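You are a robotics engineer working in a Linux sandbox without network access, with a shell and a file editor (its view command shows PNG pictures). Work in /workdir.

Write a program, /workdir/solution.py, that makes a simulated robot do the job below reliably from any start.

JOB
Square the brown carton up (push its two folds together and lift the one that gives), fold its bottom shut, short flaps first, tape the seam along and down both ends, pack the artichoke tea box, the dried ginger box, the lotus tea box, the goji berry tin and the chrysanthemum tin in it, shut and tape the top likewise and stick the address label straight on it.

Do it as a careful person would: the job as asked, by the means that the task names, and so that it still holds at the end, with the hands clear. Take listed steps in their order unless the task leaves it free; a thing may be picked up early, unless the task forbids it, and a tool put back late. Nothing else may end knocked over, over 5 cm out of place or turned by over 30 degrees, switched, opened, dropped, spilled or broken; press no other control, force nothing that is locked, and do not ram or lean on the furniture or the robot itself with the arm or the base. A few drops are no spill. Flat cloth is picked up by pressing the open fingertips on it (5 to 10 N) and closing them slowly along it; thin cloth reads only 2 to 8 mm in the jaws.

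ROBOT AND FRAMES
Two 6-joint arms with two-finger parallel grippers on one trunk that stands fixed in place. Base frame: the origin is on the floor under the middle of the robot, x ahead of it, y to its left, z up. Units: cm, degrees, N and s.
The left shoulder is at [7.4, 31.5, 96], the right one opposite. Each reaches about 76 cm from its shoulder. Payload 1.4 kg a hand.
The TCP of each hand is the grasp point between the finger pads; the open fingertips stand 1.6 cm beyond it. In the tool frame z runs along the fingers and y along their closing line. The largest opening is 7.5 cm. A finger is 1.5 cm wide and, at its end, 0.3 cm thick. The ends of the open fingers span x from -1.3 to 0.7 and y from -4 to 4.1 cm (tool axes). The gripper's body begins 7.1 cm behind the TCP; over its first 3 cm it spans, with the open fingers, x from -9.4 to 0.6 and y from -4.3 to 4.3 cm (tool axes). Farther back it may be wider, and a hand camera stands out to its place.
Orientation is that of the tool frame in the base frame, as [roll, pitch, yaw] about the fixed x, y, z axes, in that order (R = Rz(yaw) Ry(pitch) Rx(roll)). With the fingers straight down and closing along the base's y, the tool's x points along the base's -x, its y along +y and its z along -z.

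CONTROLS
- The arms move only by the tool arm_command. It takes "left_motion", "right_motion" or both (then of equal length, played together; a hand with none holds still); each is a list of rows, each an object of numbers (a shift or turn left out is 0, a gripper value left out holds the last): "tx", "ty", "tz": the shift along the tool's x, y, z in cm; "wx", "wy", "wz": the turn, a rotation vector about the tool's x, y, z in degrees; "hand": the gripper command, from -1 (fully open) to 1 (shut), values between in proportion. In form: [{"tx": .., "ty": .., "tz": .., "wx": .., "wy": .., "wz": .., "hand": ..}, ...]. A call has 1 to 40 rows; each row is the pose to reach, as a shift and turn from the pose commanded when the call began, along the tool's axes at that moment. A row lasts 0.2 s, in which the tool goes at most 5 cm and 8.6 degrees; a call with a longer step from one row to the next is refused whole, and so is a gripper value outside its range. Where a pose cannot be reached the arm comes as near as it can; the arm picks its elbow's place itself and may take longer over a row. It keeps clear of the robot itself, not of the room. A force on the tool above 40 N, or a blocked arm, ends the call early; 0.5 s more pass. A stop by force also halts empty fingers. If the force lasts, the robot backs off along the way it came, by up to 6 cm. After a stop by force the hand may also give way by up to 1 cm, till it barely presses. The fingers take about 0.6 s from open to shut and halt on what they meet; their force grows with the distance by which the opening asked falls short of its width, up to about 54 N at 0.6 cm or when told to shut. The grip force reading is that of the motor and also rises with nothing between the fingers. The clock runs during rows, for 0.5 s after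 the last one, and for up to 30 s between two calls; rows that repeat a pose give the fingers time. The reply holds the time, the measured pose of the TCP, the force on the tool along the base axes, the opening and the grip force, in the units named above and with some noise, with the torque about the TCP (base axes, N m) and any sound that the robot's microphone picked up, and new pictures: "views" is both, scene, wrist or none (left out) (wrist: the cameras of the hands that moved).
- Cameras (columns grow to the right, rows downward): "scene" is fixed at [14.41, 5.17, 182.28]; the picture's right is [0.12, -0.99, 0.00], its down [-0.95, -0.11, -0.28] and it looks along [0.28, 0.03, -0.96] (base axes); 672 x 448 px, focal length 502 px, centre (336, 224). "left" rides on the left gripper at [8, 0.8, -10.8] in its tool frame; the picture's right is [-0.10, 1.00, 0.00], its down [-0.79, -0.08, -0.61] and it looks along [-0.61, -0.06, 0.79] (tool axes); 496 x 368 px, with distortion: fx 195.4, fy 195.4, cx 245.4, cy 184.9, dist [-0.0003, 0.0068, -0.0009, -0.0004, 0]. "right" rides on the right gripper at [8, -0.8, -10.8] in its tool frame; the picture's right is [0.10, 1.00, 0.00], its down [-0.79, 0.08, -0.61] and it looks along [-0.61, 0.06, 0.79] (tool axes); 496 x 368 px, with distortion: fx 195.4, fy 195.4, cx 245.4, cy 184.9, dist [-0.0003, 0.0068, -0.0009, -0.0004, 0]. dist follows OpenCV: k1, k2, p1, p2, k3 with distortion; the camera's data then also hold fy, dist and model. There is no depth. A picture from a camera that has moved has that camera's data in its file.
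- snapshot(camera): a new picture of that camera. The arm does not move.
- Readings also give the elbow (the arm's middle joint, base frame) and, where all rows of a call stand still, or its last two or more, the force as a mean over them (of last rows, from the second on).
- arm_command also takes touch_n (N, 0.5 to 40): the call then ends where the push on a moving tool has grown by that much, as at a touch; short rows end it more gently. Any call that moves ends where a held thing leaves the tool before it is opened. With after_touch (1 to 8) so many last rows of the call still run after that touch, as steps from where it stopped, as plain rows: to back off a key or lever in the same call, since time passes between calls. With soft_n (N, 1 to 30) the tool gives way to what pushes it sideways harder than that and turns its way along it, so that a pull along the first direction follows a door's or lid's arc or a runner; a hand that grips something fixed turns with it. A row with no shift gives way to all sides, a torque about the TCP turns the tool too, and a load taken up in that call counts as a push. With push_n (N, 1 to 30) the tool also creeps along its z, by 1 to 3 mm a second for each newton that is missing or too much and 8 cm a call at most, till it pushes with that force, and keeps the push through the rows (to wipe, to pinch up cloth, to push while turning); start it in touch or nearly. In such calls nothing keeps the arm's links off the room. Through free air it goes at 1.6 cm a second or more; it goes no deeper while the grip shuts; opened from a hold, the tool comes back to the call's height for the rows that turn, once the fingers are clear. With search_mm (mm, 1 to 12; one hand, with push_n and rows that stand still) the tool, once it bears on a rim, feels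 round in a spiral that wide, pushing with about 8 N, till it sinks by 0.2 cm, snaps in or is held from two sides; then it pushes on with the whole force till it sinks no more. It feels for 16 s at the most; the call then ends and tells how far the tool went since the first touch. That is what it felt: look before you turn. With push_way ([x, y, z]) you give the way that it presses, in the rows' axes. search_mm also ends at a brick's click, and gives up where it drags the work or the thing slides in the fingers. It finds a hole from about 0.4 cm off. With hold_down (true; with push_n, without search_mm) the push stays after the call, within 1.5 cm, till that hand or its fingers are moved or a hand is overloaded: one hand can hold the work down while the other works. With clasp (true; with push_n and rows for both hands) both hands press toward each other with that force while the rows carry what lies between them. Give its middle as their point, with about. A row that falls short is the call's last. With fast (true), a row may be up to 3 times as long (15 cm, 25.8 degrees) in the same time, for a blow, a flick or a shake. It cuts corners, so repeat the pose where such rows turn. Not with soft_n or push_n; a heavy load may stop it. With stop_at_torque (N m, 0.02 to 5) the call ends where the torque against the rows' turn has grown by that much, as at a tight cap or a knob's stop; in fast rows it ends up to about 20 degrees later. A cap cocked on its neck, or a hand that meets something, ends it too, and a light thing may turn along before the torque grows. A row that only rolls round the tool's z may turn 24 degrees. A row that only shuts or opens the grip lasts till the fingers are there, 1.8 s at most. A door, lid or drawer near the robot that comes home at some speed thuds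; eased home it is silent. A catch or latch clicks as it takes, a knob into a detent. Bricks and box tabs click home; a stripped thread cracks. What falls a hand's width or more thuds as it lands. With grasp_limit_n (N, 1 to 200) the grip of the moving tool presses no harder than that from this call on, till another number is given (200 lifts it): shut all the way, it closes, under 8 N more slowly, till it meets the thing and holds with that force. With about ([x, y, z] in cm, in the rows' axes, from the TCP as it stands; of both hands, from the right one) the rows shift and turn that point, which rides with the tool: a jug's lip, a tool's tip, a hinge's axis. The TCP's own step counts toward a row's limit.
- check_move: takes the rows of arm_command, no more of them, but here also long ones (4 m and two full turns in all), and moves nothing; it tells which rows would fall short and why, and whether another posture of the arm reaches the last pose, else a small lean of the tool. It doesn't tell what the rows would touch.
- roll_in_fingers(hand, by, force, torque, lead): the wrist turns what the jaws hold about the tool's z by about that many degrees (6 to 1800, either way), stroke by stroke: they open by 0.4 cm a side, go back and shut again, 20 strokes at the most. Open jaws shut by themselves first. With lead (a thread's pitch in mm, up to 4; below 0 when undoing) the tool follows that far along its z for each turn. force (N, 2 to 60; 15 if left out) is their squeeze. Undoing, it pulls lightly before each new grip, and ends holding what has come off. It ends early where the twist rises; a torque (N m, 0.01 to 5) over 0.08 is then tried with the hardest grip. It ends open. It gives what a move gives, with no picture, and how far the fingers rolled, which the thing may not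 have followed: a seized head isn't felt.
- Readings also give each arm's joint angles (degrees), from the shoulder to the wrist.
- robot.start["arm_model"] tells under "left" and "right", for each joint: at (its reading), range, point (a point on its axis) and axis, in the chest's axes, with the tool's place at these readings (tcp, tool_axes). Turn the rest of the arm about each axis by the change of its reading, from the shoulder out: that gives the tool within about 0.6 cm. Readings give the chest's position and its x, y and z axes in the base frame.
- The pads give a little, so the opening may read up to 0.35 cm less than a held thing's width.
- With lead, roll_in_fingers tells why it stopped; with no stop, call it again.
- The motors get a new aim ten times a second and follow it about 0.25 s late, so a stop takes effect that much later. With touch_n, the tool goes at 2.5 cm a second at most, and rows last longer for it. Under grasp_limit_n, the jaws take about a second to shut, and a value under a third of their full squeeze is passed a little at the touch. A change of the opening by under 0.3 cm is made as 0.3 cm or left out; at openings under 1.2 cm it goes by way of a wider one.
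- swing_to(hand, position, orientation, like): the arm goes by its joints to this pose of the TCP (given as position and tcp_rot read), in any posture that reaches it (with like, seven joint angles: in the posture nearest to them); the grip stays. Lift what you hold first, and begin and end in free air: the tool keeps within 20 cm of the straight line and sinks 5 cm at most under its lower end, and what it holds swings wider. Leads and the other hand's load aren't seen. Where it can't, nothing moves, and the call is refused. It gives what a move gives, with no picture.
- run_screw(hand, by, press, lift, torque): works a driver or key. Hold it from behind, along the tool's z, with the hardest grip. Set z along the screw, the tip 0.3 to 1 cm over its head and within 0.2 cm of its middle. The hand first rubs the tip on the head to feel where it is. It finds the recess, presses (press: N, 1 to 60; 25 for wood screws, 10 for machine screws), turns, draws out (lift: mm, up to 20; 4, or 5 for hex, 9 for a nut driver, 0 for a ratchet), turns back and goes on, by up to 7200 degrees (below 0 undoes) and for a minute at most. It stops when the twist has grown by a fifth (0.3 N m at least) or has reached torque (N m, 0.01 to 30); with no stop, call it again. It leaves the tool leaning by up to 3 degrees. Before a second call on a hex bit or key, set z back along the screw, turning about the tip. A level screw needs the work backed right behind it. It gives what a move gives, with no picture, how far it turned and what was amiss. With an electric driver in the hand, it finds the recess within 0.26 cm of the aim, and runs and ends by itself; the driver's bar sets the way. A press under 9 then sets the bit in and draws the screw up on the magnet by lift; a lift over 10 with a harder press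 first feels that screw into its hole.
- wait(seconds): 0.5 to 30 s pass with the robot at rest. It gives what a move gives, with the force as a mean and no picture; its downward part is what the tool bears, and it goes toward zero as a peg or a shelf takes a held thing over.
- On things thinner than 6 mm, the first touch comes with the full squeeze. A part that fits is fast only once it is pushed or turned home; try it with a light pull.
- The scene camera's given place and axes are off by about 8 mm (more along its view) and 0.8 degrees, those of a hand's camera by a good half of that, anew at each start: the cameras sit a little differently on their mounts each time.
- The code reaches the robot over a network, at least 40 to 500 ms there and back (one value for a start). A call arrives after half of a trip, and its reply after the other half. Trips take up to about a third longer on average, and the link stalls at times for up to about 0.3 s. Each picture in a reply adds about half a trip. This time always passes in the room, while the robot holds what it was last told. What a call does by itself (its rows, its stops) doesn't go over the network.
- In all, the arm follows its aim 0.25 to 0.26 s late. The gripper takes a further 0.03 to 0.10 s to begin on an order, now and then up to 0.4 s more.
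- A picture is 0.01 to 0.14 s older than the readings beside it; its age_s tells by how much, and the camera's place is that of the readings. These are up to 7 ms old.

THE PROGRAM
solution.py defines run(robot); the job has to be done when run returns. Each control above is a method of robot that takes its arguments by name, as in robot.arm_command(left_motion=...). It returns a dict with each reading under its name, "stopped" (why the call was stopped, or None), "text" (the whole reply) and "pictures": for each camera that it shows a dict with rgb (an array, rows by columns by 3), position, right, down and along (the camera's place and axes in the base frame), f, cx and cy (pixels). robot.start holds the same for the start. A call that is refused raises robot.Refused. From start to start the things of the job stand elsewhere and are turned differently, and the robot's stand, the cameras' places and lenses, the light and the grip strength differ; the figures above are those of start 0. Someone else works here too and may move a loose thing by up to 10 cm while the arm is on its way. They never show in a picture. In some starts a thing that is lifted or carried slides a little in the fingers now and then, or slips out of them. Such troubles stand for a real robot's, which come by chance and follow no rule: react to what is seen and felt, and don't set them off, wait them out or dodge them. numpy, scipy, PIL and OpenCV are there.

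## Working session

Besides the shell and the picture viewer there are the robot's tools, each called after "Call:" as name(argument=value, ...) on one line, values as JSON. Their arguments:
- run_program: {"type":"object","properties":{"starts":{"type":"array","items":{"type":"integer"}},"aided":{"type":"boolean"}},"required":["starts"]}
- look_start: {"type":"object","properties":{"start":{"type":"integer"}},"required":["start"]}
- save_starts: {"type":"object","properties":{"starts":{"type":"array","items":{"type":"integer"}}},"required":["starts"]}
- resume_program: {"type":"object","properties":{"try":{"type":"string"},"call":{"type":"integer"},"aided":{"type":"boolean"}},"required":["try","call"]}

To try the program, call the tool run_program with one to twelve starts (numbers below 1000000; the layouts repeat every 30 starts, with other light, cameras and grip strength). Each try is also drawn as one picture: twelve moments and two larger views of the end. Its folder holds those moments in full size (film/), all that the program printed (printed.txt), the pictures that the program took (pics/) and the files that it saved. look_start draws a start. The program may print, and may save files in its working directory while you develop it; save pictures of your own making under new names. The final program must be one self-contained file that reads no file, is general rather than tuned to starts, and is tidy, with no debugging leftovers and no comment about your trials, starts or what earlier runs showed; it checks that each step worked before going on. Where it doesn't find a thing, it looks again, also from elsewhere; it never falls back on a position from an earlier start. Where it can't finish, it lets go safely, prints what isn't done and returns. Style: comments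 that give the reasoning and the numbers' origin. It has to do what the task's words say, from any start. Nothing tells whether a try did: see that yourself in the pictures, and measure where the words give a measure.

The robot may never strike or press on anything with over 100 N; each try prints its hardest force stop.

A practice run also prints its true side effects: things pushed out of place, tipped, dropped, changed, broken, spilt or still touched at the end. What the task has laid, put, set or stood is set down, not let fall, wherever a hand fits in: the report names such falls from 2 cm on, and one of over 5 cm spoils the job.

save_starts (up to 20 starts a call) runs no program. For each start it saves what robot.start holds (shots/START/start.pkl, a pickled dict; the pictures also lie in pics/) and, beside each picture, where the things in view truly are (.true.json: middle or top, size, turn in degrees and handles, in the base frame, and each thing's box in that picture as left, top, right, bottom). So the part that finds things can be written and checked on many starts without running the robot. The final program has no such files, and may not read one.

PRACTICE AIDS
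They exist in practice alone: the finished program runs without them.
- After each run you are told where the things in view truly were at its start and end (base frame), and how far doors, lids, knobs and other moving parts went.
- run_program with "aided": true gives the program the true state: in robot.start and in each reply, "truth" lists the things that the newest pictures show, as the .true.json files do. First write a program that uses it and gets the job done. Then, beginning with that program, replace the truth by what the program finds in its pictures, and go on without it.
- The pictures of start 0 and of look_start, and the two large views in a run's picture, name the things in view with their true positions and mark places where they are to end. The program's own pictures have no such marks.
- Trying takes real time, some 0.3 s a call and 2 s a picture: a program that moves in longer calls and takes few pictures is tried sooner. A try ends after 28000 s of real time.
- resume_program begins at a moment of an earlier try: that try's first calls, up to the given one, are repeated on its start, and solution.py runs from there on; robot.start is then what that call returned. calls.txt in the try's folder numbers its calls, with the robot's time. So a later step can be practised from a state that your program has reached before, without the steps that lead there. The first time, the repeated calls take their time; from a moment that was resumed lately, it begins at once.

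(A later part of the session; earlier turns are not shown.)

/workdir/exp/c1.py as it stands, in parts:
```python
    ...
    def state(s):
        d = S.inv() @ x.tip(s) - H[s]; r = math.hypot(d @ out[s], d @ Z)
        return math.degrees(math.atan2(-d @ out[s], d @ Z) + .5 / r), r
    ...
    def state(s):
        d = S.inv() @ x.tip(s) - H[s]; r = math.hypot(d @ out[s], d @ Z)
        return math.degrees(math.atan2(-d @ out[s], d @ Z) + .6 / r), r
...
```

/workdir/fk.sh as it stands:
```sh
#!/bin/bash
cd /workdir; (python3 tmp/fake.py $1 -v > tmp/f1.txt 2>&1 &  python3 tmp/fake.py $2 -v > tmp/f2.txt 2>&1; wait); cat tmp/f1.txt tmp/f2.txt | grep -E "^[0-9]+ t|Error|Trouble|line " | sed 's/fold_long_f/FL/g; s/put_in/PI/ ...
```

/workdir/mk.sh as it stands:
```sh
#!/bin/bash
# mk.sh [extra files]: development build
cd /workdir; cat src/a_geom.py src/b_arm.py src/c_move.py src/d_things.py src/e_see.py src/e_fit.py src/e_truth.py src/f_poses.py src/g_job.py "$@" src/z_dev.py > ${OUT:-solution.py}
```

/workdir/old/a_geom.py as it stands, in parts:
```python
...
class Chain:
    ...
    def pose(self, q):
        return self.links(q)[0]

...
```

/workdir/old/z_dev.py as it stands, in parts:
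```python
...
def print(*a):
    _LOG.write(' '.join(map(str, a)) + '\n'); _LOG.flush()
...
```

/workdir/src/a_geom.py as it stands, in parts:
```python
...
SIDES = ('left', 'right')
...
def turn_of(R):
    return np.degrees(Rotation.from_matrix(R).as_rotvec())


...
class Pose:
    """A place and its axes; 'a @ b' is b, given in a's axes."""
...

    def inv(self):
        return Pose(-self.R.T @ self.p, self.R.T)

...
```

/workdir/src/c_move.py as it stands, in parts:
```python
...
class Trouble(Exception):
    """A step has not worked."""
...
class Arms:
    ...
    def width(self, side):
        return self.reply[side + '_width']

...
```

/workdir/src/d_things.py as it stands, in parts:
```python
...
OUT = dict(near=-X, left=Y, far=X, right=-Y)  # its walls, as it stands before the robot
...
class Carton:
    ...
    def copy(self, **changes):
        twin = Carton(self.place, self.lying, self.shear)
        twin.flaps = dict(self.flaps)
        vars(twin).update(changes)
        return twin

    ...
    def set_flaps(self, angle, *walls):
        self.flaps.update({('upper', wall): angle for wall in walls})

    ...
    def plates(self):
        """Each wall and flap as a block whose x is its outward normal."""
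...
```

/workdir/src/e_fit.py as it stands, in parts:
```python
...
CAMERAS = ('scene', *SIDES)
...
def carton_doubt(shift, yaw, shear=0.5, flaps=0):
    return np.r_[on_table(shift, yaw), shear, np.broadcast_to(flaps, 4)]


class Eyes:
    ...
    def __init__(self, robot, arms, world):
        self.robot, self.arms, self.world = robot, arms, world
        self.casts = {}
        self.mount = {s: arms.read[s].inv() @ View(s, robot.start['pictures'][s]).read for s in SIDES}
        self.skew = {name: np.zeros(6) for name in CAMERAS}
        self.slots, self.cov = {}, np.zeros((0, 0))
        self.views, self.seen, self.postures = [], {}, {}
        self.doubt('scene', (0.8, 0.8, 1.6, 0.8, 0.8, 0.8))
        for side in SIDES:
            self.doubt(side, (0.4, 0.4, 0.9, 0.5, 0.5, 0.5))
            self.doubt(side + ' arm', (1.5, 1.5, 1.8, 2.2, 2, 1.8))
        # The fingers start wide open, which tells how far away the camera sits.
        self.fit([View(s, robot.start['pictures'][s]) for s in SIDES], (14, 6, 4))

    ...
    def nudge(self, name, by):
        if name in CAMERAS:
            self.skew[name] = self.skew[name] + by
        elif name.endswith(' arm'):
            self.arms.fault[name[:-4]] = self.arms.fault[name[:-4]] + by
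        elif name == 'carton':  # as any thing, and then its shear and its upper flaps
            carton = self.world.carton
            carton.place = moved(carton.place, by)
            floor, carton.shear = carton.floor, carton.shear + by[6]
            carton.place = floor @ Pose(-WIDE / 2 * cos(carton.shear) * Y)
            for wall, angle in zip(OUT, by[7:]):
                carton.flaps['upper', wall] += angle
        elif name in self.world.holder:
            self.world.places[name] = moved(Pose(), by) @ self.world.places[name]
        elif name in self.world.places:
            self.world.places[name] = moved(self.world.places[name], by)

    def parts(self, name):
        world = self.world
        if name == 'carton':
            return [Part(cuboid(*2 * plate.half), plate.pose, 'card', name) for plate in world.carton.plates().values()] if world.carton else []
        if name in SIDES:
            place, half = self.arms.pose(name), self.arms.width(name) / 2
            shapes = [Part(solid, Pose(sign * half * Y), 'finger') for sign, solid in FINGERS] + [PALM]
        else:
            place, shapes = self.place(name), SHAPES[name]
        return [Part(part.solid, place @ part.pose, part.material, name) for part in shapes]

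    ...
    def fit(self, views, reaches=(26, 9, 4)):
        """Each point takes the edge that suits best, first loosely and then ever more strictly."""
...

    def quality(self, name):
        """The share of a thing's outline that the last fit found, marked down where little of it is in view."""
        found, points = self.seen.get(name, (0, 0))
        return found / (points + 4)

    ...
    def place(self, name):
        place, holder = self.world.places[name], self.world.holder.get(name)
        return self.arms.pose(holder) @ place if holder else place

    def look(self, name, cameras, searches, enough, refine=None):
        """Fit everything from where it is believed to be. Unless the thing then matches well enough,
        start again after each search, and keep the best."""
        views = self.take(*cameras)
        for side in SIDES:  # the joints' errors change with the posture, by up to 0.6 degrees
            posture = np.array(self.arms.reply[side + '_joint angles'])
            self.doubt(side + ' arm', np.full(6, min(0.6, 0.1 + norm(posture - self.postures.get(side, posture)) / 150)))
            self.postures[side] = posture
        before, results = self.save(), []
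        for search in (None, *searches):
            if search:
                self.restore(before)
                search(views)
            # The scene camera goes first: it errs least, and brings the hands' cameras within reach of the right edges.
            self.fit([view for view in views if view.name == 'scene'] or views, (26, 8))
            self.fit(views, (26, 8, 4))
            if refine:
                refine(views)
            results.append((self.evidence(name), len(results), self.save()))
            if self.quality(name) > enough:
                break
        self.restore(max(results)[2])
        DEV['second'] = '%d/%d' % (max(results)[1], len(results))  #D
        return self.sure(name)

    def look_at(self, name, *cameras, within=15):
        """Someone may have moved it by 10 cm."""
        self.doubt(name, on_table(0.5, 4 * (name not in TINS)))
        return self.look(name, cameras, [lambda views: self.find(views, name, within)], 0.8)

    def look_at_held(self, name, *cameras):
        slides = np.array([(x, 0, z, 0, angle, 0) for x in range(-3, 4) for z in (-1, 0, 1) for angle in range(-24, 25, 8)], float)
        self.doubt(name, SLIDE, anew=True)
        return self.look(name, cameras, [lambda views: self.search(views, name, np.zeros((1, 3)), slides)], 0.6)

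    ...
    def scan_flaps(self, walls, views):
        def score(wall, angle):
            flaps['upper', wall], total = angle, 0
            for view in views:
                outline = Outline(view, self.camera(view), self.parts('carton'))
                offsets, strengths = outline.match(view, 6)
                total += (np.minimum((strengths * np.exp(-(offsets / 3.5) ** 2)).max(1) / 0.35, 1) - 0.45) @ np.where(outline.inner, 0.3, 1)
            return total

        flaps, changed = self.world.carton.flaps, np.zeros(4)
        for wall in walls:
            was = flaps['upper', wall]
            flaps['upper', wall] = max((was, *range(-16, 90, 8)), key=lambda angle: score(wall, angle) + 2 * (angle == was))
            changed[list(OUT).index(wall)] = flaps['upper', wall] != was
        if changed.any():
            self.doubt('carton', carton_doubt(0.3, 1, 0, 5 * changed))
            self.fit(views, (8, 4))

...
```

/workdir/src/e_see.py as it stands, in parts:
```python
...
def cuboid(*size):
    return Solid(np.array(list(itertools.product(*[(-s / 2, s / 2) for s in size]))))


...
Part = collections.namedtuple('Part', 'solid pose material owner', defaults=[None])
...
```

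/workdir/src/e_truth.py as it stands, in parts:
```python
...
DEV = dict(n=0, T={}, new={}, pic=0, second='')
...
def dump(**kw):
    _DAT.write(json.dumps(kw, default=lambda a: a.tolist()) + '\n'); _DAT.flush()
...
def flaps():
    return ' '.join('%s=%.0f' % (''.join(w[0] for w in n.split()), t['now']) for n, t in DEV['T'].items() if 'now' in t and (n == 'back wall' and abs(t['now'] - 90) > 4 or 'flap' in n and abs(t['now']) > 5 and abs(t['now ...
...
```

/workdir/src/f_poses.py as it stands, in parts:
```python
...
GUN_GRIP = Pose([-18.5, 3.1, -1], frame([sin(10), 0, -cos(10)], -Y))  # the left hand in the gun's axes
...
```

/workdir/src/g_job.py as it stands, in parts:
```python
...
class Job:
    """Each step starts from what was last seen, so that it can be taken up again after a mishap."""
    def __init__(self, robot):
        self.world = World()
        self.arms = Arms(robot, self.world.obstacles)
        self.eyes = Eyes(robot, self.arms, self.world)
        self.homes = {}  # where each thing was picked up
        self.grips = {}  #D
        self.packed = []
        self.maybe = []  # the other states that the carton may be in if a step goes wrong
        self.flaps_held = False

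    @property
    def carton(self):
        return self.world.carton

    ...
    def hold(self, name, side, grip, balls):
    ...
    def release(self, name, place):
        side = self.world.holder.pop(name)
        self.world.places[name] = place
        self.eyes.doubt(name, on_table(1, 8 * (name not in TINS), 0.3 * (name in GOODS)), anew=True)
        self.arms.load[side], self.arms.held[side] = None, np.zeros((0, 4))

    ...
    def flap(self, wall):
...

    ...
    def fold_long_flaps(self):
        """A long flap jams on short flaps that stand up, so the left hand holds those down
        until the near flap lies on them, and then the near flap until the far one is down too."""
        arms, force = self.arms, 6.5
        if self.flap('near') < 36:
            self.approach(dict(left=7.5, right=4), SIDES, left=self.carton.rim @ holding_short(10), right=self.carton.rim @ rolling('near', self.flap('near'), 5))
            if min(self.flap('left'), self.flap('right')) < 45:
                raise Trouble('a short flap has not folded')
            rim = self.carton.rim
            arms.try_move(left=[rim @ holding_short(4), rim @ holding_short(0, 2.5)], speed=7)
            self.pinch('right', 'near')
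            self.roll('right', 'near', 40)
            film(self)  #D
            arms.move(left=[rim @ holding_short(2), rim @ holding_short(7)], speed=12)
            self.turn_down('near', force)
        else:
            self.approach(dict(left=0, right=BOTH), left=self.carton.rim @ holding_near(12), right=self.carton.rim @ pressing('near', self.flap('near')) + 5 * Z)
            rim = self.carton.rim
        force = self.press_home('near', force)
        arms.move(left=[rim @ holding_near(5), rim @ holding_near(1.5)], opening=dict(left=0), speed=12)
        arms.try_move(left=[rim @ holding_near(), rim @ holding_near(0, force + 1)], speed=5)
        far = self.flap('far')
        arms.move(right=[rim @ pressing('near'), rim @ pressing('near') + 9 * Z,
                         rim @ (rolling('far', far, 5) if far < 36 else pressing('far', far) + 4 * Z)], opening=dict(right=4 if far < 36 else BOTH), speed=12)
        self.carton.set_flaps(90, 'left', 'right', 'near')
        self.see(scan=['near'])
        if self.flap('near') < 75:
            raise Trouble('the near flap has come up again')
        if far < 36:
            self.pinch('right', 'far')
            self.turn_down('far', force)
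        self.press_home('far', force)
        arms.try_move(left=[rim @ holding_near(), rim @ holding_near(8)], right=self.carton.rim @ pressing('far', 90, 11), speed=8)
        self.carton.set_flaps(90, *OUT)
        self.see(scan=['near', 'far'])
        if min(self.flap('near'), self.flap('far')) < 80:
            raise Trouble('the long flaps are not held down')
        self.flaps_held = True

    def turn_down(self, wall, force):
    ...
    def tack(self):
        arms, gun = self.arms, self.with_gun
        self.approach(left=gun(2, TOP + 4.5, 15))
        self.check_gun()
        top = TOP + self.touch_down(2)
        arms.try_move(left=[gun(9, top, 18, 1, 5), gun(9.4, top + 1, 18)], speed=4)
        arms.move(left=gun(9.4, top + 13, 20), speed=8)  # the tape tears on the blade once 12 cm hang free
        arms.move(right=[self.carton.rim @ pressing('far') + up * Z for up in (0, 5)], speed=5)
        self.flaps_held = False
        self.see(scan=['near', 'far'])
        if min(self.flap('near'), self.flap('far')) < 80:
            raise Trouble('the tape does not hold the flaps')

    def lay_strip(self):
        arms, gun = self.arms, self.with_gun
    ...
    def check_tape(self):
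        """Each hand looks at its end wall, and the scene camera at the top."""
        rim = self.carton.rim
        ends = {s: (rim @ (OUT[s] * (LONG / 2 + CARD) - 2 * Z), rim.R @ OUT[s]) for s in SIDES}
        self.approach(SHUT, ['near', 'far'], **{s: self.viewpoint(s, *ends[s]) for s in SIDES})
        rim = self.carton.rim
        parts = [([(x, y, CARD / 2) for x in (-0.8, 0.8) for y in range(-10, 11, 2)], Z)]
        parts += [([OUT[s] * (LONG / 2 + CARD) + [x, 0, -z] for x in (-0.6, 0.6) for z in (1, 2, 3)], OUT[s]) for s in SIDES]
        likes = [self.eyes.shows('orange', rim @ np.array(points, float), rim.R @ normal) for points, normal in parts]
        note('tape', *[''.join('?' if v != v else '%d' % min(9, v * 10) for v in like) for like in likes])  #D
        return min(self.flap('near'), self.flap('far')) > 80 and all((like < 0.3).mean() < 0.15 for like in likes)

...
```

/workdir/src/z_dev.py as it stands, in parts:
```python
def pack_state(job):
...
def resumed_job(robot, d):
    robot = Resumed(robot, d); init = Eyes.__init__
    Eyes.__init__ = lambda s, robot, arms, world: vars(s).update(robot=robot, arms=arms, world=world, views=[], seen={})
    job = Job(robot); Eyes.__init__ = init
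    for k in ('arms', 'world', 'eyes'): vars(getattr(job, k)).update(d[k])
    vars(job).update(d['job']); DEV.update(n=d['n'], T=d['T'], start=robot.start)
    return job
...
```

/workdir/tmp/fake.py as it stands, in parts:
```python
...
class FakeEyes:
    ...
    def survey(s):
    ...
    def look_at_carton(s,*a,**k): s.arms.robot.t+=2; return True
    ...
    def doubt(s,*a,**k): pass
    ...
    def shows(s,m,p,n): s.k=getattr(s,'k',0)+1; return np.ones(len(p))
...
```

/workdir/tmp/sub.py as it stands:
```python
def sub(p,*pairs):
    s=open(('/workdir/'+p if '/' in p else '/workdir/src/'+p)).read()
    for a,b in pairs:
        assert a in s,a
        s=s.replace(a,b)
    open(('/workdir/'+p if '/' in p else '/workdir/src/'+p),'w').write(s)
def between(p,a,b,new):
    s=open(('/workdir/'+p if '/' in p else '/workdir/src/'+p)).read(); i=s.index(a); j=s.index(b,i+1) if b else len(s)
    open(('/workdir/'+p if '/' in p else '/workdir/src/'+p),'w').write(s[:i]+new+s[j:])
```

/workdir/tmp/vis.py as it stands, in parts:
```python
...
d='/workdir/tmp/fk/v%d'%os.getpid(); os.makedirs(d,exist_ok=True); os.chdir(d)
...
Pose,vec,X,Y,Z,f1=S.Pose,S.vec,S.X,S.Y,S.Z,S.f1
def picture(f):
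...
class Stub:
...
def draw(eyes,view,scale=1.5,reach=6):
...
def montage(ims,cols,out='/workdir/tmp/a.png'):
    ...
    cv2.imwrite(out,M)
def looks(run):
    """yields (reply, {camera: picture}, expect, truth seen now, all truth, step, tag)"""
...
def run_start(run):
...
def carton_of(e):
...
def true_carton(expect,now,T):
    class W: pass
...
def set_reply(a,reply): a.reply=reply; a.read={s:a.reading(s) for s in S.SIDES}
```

```bash
cd /workdir; python3 - <<'E'
exec(open('/workdir/tmp/sub.py').read())
sub('a_geom.py',("""    def inv(self):""","""    def __sub__(self, shift):
        return Pose(self.p - shift, self.R)

    def inv(self):"""))
E
./mk.sh /dev/null; ./fk.sh 29,7 18,21 700
cat > tmp/v10.py <<'E'
# replay an old run to its step 5 and write a state for resuming; also tests flap scan, held gun and tape check
exec(open('/workdir/tmp/vis.py').read())
n=sys.argv[1]; st,_=run_start(n); r=Stub(st); S.DEV['start']=st; job=S.Job(r); w,a,e=job.world,job.arms,job.eyes; ims=[]
for k,(reply,pics,expect,now,T,step,tag) in enumerate(looks(n)):
    if step>=5: break
    set_reply(a,reply); r.pics={c:picture(f) for c,f in pics.items()}
    if k==0: e.survey(); continue
    if tag=='gun': e.look_at('tape gun',*pics); job.hold('tape gun','left',S.GUN_GRIP,S.GUN_BALLS); e.doubt('left arm',(0,.7,.7,.7,.3,.3)); continue
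    if tag!='carton': continue
    if w.holder and a.width('left')>3: job.release('tape gun',job.homes['tape gun'])
    tc=true_carton(expect,now,T) if 0 else None
    w.carton=carton_of(expect); t=time.time(); scan=() if w.carton.lying else S.OUT
    if scan: w.carton.set_flaps(40,'near','left')
    ok=e.look_at_carton(*pics,scan=scan); print(k,step,ok,'q%.2f'%e.quality('carton'),S.DEV['second'],[round(w.carton.flaps['upper',x]) for x in S.OUT],[round(x) for x in expect['flaps'][:4]],'%.1fs'%(time.time()-t))
    if w.holder:
        ok=e.look_at_held('tape gun',*pics); g=w.places['tape gun']@S.GUN_GRIP; print('gun',ok,'q%.2f'%e.quality('tape gun'),S.DEV['second'],f1([*g.p,*S.turn_of(g.R)]),'roller',f1(w.carton.rim.inv()@e.place('tape gun').p),'true',f1(w.carton.rim.inv()@(a.read['left']@S.GUN_GRIP.inv()).p))
        ims+=[draw(e,v,1) for v in e.views]
rim=w.carton.rim; ims+=[draw(e,v,1) for v in e.views]; montage(ims,3)
print(e.shows('orange',rim@np.array([(x,2,.17) for x in range(-6,7)]),Z).round(2))
D=[json.loads(l) for l in open('/workdir/runs/%s/dat.jsonl'%n)]; old=[d for d in D if d.get('step')==5][0]['state']
last=[d for d in D if d.get('control')=='arm_command' and d['n']<=old['n']][-1]; set_reply(a,last['r'])
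for s in S.SIDES: a.aim[s]=Pose(old['aim'][s][0],np.array(old['aim'][s][1])); a.goal[s]=a.pose(s)
w.carton.set_flaps(90,*S.OUT); S.DEV.update(n=last['n'],T=old['T'])
json.dump(dict(step=5,name='lay',clock=last['r']['clock'],right=last['r']['right_position'],state=S.pack_state(job)),open('/workdir/runs/%s/state.jsonl'%n,'w'))
E
python3 tmp/v10.py 026_start0;  python3 tmp/v10.py 026_start21
```

```text
29 t711 E 3.0 3.0 1.3 6.5 4.4 2.4 2.5 6.0 3.1 G 0.7 1.6 1.0 2.1 1.5 5.6 touch_down:arms=3.0 lay_strip:arms=0.7 roll_along:arms=0.9 approachT:r.carton=0.8 PI:l.11x11x6=0.2 approachT:l.j4=4.0 PI:l.5x5x4=-0.0 approachT:arms=1.3 label:arms=-0.8
7 t712 E 0.2 0.7 0.9 4.3 4.2 1.8 2.0 3.1 3.1 G 0.7 1.6 1.0 1.2 1.5 2.4 approachT:r.24x84x5=0.2 PF:l.11x11x6=-0.1 PF:r.24x84x5=0.2 PF:r.11x8x0=-0.4 PF:r.12x12x8=-0.7 overbend:l.11x11x6=-0.1 overbend:l.5x5x4=0.1 touch_down:arms=3.0 lay_strip:arms=0.7 roll_along:arms=0.9 approachT:r.carton=0.8 PI:l.11x11x6=0.2 reach_forT:l.j4=3.6 approachT:l.j4=3.7 PI:l.5x5x4=-0.0 approachT:arms=1.2 label:arms=-1.5
18 t727 E 2.4 2.9 1.1 5.8 4.2 2.3 1.6 5.3 3.8 G 0.7 2.1 1.1 1.1 -0.5 3.9 touch_down:arms=3.0 lay_strip:arms=0.7 roll_along:arms=0.9 approachT:r.carton=0.8 PI:l.11x11x6=0.2 approachT:l.j4=3.7 PI:l.5x5x4=-0.0 reach_forT:l.j3=-3.7 PI:l.j3=-3.7 approachT:l.j3=-0.6 approachT:arms=1.3 label:arms=-0.8
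21 t698 E 0.8 0.7 0.9 3.6 4.2 1.8 2.4 4.4 3.9 G 0.6 1.6 1.0 1.2 1.2 1.2 PF:l.11x11x6=0.0 PF:r.11x8x0=0.4 touch_down:arms=3.0 lay_strip:arms=0.7 roll_along:arms=0.9 approachT:r.carton=0.8 PI:l.11x11x6=0.1 approachT:l.j4=4.0 PI:l.5x5x4=-0.0 approachT:arms=1.5 label:arms=-1.8
1 1 True q0.76 0/1 [0, 0, 0, 1] [0, 0, 0, 0] 1.1s
2 1 True q0.77 0/1 [1, -1, 0, -1] [0, 0, 0, 0] 1.1s
3 1 True q0.69 0/1 [2, 0, 3, -1] [0, 0, 0, 0] 1.1s
4 1 True q0.73 0/1 [2, 1, 0, -1] [0, 0, 0, 0] 1.1s
5 2 True q0.69 0/1 [1, 0, -1, -1] [0, 0, 0, 0] 1.1s
6 2 True q0.67 0/1 [1, 3, -4, -11] [0, 0, 0, 0] 2.7s
7 3 True q0.56 0/2 [-1, 42, -6, -14] [0, 0, -5, 0] 5.8s
8 3 True q0.50 0/2 [-1, -6, -4, 57] [0, 75, -5, 75] 5.8s
9 3 True q0.66 0/1 [89, 73, -8, 68] [0, 66, -5, 69] 2.0s
14 3 True q0.90 0/1 [90, 88, 90, 90] [90, 90, 90, 90] 1.9s
16 4 True q0.88 0/1 [89, 88, 90, 90] [90, 90, 90, 90] 1.9s
gun True q0.88 0/1 (0.0 0.0 0.6 -0.7 -1.8 -0.2) roller (0.8 1.0 6.8) true (-0.0 0.4 7.1)
25 4 True q0.63 0/1 [78, 82, 91, 81] [90, 90, 90, 90] 2.1s
[ nan  nan  nan  nan  nan  nan  nan 0.99 0.98 0.   0.   0.   0.  ]
1 1 True q0.77 0/1 [0, -1, -1, 2] [0, 0, 0, 0] 0.8s
2 1 True q0.74 0/1 [2, -1, 0, 1] [0, 0, 0, 0] 1.2s
3 1 True q0.73 0/1 [3, -1, 0, 2] [0, 0, 0, 0] 1.1s
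4 1 True q0.74 0/1 [2, -1, 0, 2] [0, 0, 0, 0] 0.8s
5 1 True q0.74 0/1 [6, -1, 0, 2] [0, 0, 0, 0] 1.1s
6 1 True q0.75 0/1 [3, -1, 0, 1] [0, 0, 0, 0] 1.1s
7 1 True q0.72 0/1 [7, 0, 2, 2] [0, 0, 0, 0] 1.1s
8 1 True q0.74 0/1 [2, 0, 1, 1] [0, 0, 0, 0] 1.0s
9 2 True q0.68 0/1 [2, -2, -1, 3] [0, 0, 0, 0] 1.0s
10 2 True q0.65 0/1 [0, 2, -6, 1] [0, 0, 0, 0] 2.5s
11 3 True q0.72 0/1 [0, -1, -6, 0] [0, 0, -7, 0] 2.5s
12 3 True q0.71 0/1 [-2, 66, -6, 71] [0, 75, -7, 75] 2.1s
13 3 True q0.76 0/1 [91, 66, -7, 70] [0, 66, -7, 70] 2.1s
18 3 True q0.84 0/1 [89, 88, 90, 90] [90, 90, 90, 90] 2.0s
20 4 True q0.78 0/1 [87, 86, 89, 90] [89, 90, 90, 90] 1.9s
gun True q0.82 0/1 (0.1 0.1 0.2 -1.1 -1.1 0.2) roller (0.5 1.1 6.6) true (0.4 0.9 6.9)
29 4 True q0.60 0/2 [79, 72, 89, 80] [89, 90, 90, 90] 4.4s
[ nan  nan  nan  nan  nan  nan  nan 0.88 0.85 0.   0.   0.   0.01]
```

```bash
cd /workdir; sed -i "s/^    if w.holder:$/    if k in eval(os.environ.get('P','()')): ims+=[draw(e,v,1) for v in e.views]\n    if w.holder:/" tmp/v10.py; P=7,8 python3 tmp/v10.py 026_start0 | sed -n 6,9p; python3 -c "
import cv2; i=cv2.imread('/workdir/tmp/a.png'); cv2.imwrite('/workdir/tmp/a.png',i[:3*448,:672*2+496])"
```

```text
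6 2 True q0.67 0/1 [1, 3, -4, -11] [0, 0, 0, 0] 2.0s
7 3 True q0.56 0/2 [-1, 42, -6, -14] [0, 0, -5, 0] 4.4s
8 3 True q0.50 0/2 [-1, -6, -4, 57] [0, 75, -5, 75] 4.4s
9 3 True q0.66 0/1 [89, 73, -8, 68] [0, 66, -5, 69] 2.7s
```

View /workdir/tmp/a.png

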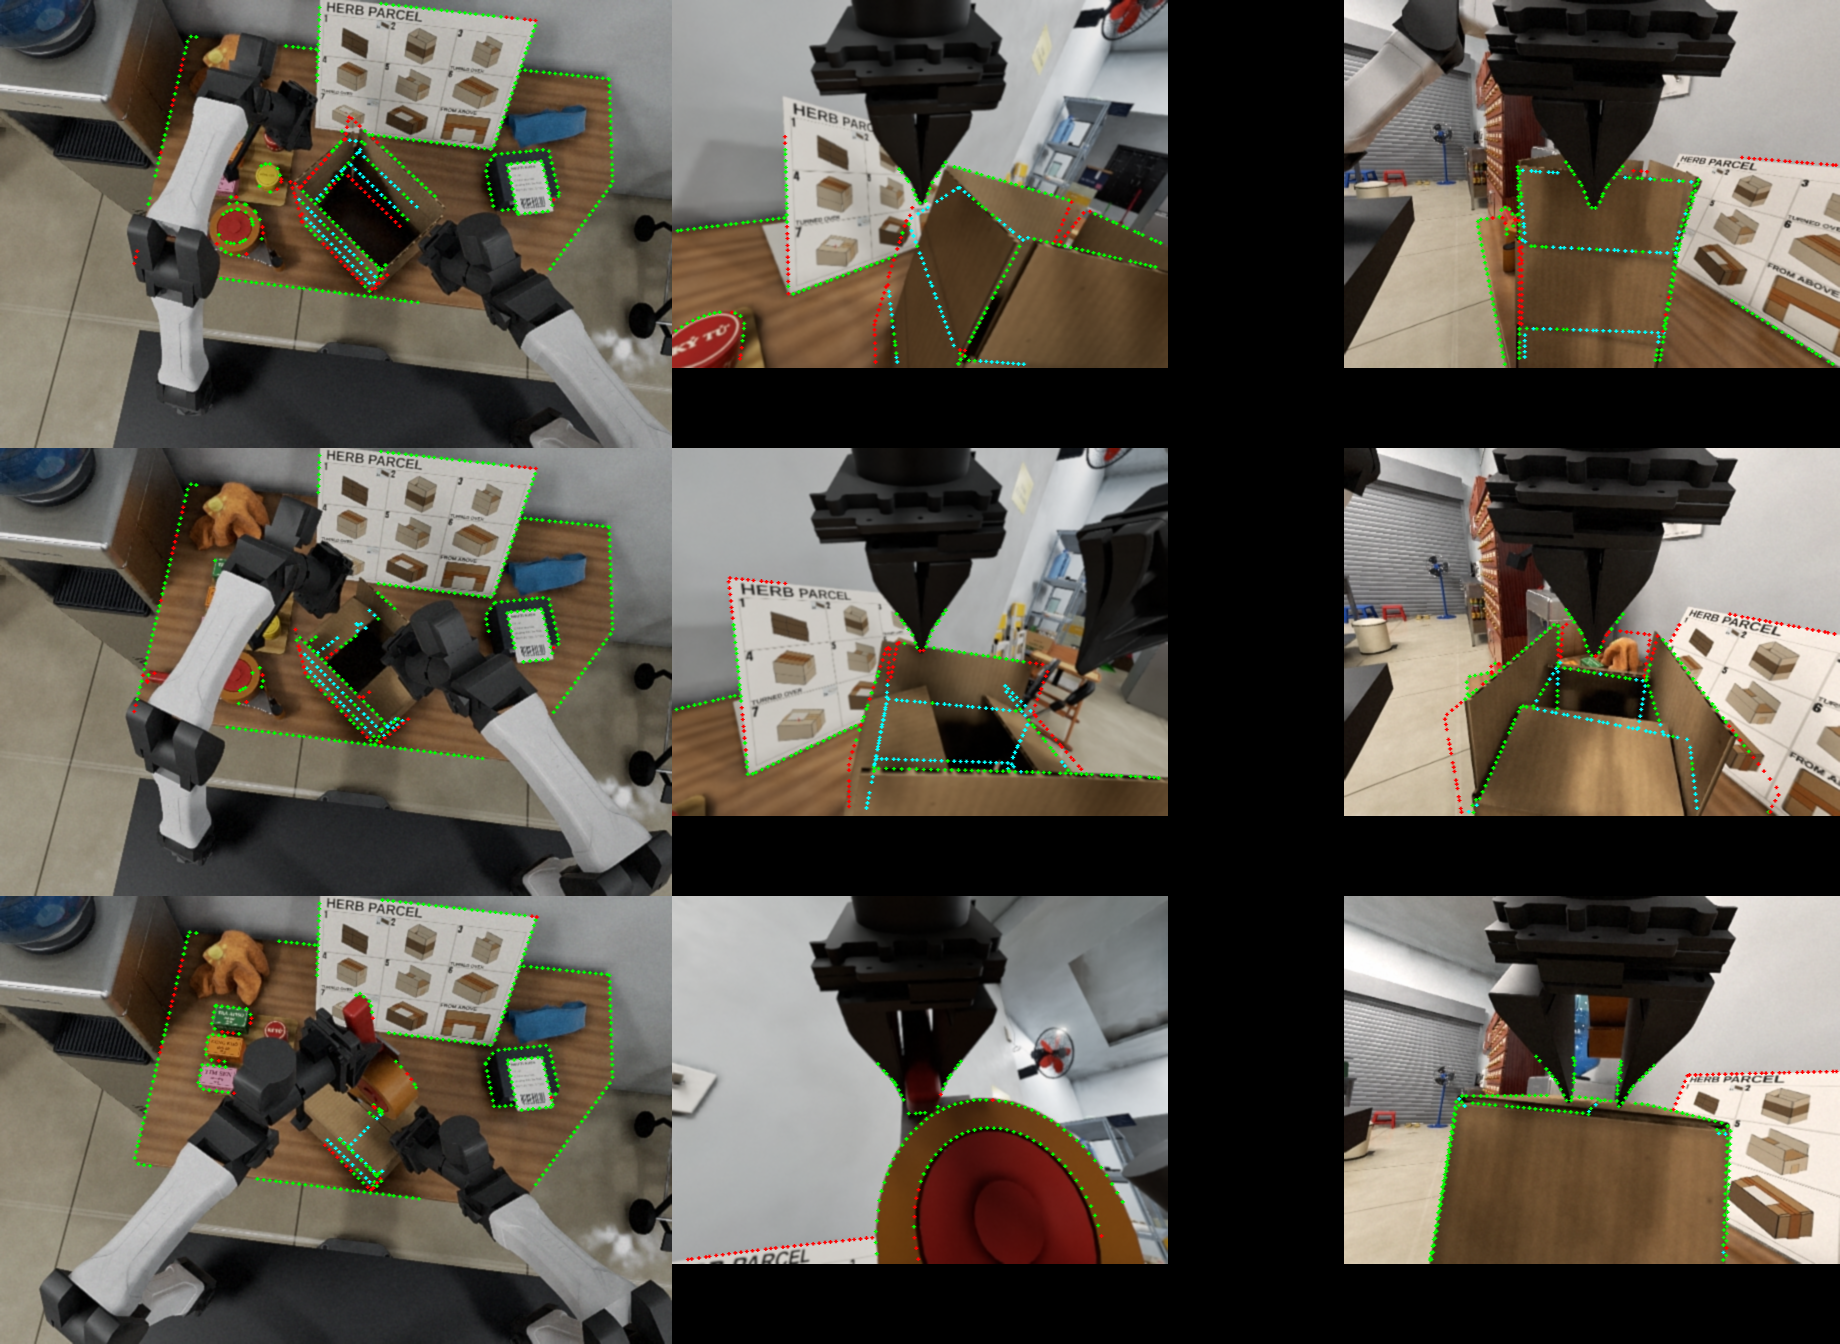

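```bash
cd /workdir; python3 - <<'E'
exec(open('/workdir/tmp/sub.py').read())
sub('e_fit.py',
("""            return [Part(cuboid(*2 * plate.half), plate.pose, 'card', name) for plate in world.carton.plates().values()] if world.carton else []
""","""            plates = world.carton.plates() if world.carton else {}
            return [Part(cuboid(*2 * plate.half), plate.pose, 'card', name) for key, plate in plates.items() if key not in self.left_out]
"""),
("        self.views, self.seen, self.postures = [], {}, {}\n","        self.views, self.seen, self.postures, self.left_out = [], {}, {}, set()\n"),
("""            # The scene camera goes first: it errs least, and brings the hands' cameras within reach of the right edges.
            self.fit([view for view in views if view.name == 'scene'] or views, (26, 8))
            self.fit(views, (26, 8, 4))
""","""            self.fit_all(views)
"""),
("""    def quality(self, name):""","""    def fit_all(self, views):
        \"\"\"The scene camera goes first: it errs least, and brings the hands' cameras within reach of the right edges.\"\"\"
        self.fit([view for view in views if view.name == 'scene'] or views, (26, 8))
        self.fit(views)

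    def quality(self, name):"""),
("""        carton = self.world.carton
        self.doubt('carton', carton_doubt(1, 4, 0.5 if carton.taped else 3, [4 * (carton.flaps['upper', wall] != 90) for wall in OUT]), anew=True)
        searches = [functools.partial(search, guess) for guess in (carton.copy(), *others)]
        return self.look('carton', cameras or CAMERAS, searches, 0.6, scan and functools.partial(self.scan_flaps, scan))
""","""        def walls_first(views):
            self.left_out = {('upper', wall) for wall in scan}
            self.fit_all(views)
            self.scan_flaps(scan, views)

        carton = self.world.carton
        self.doubt('carton', carton_doubt(1, 4, 0.5 if carton.taped else 3, [4 * (carton.flaps['upper', wall] != 90) for wall in OUT]), anew=True)
        searches = [walls_first] * bool(scan) + [functools.partial(search, guess) for guess in (carton.copy(), *others)]
        return self.look('carton', cameras or CAMERAS, searches, 0.6, scan and functools.partial(self.scan_flaps, scan))
"""),
("""            was = flaps['upper', wall]
""","""            was = flaps['upper', wall]
            self.left_out.discard(('upper', wall))
"""),
("+ 2 * (angle == was))","+ 4 * (angle == was))"))
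sub('z_dev.py',("views=[], seen={})","views=[], seen={}, left_out=set())"))
sub('g_job.py',("self.flap('far')) < 80","self.flap('far')) < 72"),("self.flap('far')) > 80","self.flap('far')) > 72"),("self.flap('near') < 75","self.flap('near') < 72"),
("""        rim = self.carton.rim
        parts = [(""","""        if min(self.flap('near'), self.flap('far')) < 72:
            return False
        self.carton.set_flaps(90, *OUT)
        rim = self.carton.rim
        parts = [("""),
("return min(self.flap('near'), self.flap('far')) > 72 and all(","return all("),
("""            raise Trouble('the long flaps are not held down')
""","""            raise Trouble('the long flaps are not held down')
        self.carton.set_flaps(90, *OUT)
"""),
("""            raise Trouble('the tape does not hold the flaps')
""","""            raise Trouble('the tape does not hold the flaps')
        self.carton.set_flaps(90, *OUT)
"""),
("""        self.flaps_held = False
        for side in SIDES:
""","""        self.flaps_held = False
        for side in SIDES:
"""))
E
python3 tmp/v10.py 026_start0 | sed -n 6,14p & python3 tmp/v10.py 026_start21 | sed -n 10,18p; wait
```

```text
10 2 True q0.65 0/1 [-1, 1, -6, 1] [0, 0, 0, 0] 2.6s
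11 3 True q0.71 0/1 [0, -1, -6, 0] [0, 0, -7, 0] 2.6s
12 3 True q0.72 0/1 [-1, 65, -6, 71] [0, 75, -7, 75] 2.9s
13 3 True q0.71 0/1 [8, 72, -7, 70] [0, 66, -7, 70] 3.0s
18 3 True q0.85 0/1 [89, 88, 90, 90] [90, 90, 90, 90] 2.8s
20 4 True q0.78 0/1 [87, 88, 90, 90] [89, 90, 90, 90] 2.6s
gun True q0.82 0/1 (0.1 0.1 0.2 -1.1 -1.1 0.1) roller (0.5 1.1 6.6) true (0.4 0.9 6.9)
29 4 True q0.60 0/2 [79, 78, 89, 79] [89, 90, 90, 90] 7.0s
[ nan  nan  nan  nan  nan  nan  nan 0.88 0.85 0.   0.   0.   0.01]
6 2 True q0.66 0/1 [1, 2, -4, 0] [0, 0, 0, 0] 2.7s
7 3 True q0.58 1/3 [-1, 3, -5, -16] [0, 0, -5, 0] 10.1s
8 3 True q0.49 1/3 [-1, -8, -3, 77] [0, 75, -5, 75] 8.8s
9 3 True q0.67 0/1 [89, 65, -8, 68] [0, 66, -5, 69] 2.3s
14 3 True q0.90 0/1 [90, 88, 90, 90] [90, 90, 90, 90] 2.6s
16 4 True q0.86 0/1 [89, 86, 93, 90] [90, 90, 90, 90] 2.3s
gun True q0.86 0/1 (-0.0 0.0 0.6 -0.6 -1.9 -0.1) roller (0.8 1.0 6.8) true (-0.0 0.4 7.1)
25 4 True q0.63 0/1 [77, 82, 91, 90] [90, 90, 90, 90] 2.7s
[ nan  nan  nan  nan  nan  nan  nan 0.99 0.98 0.   0.   0.   0.  ]
```

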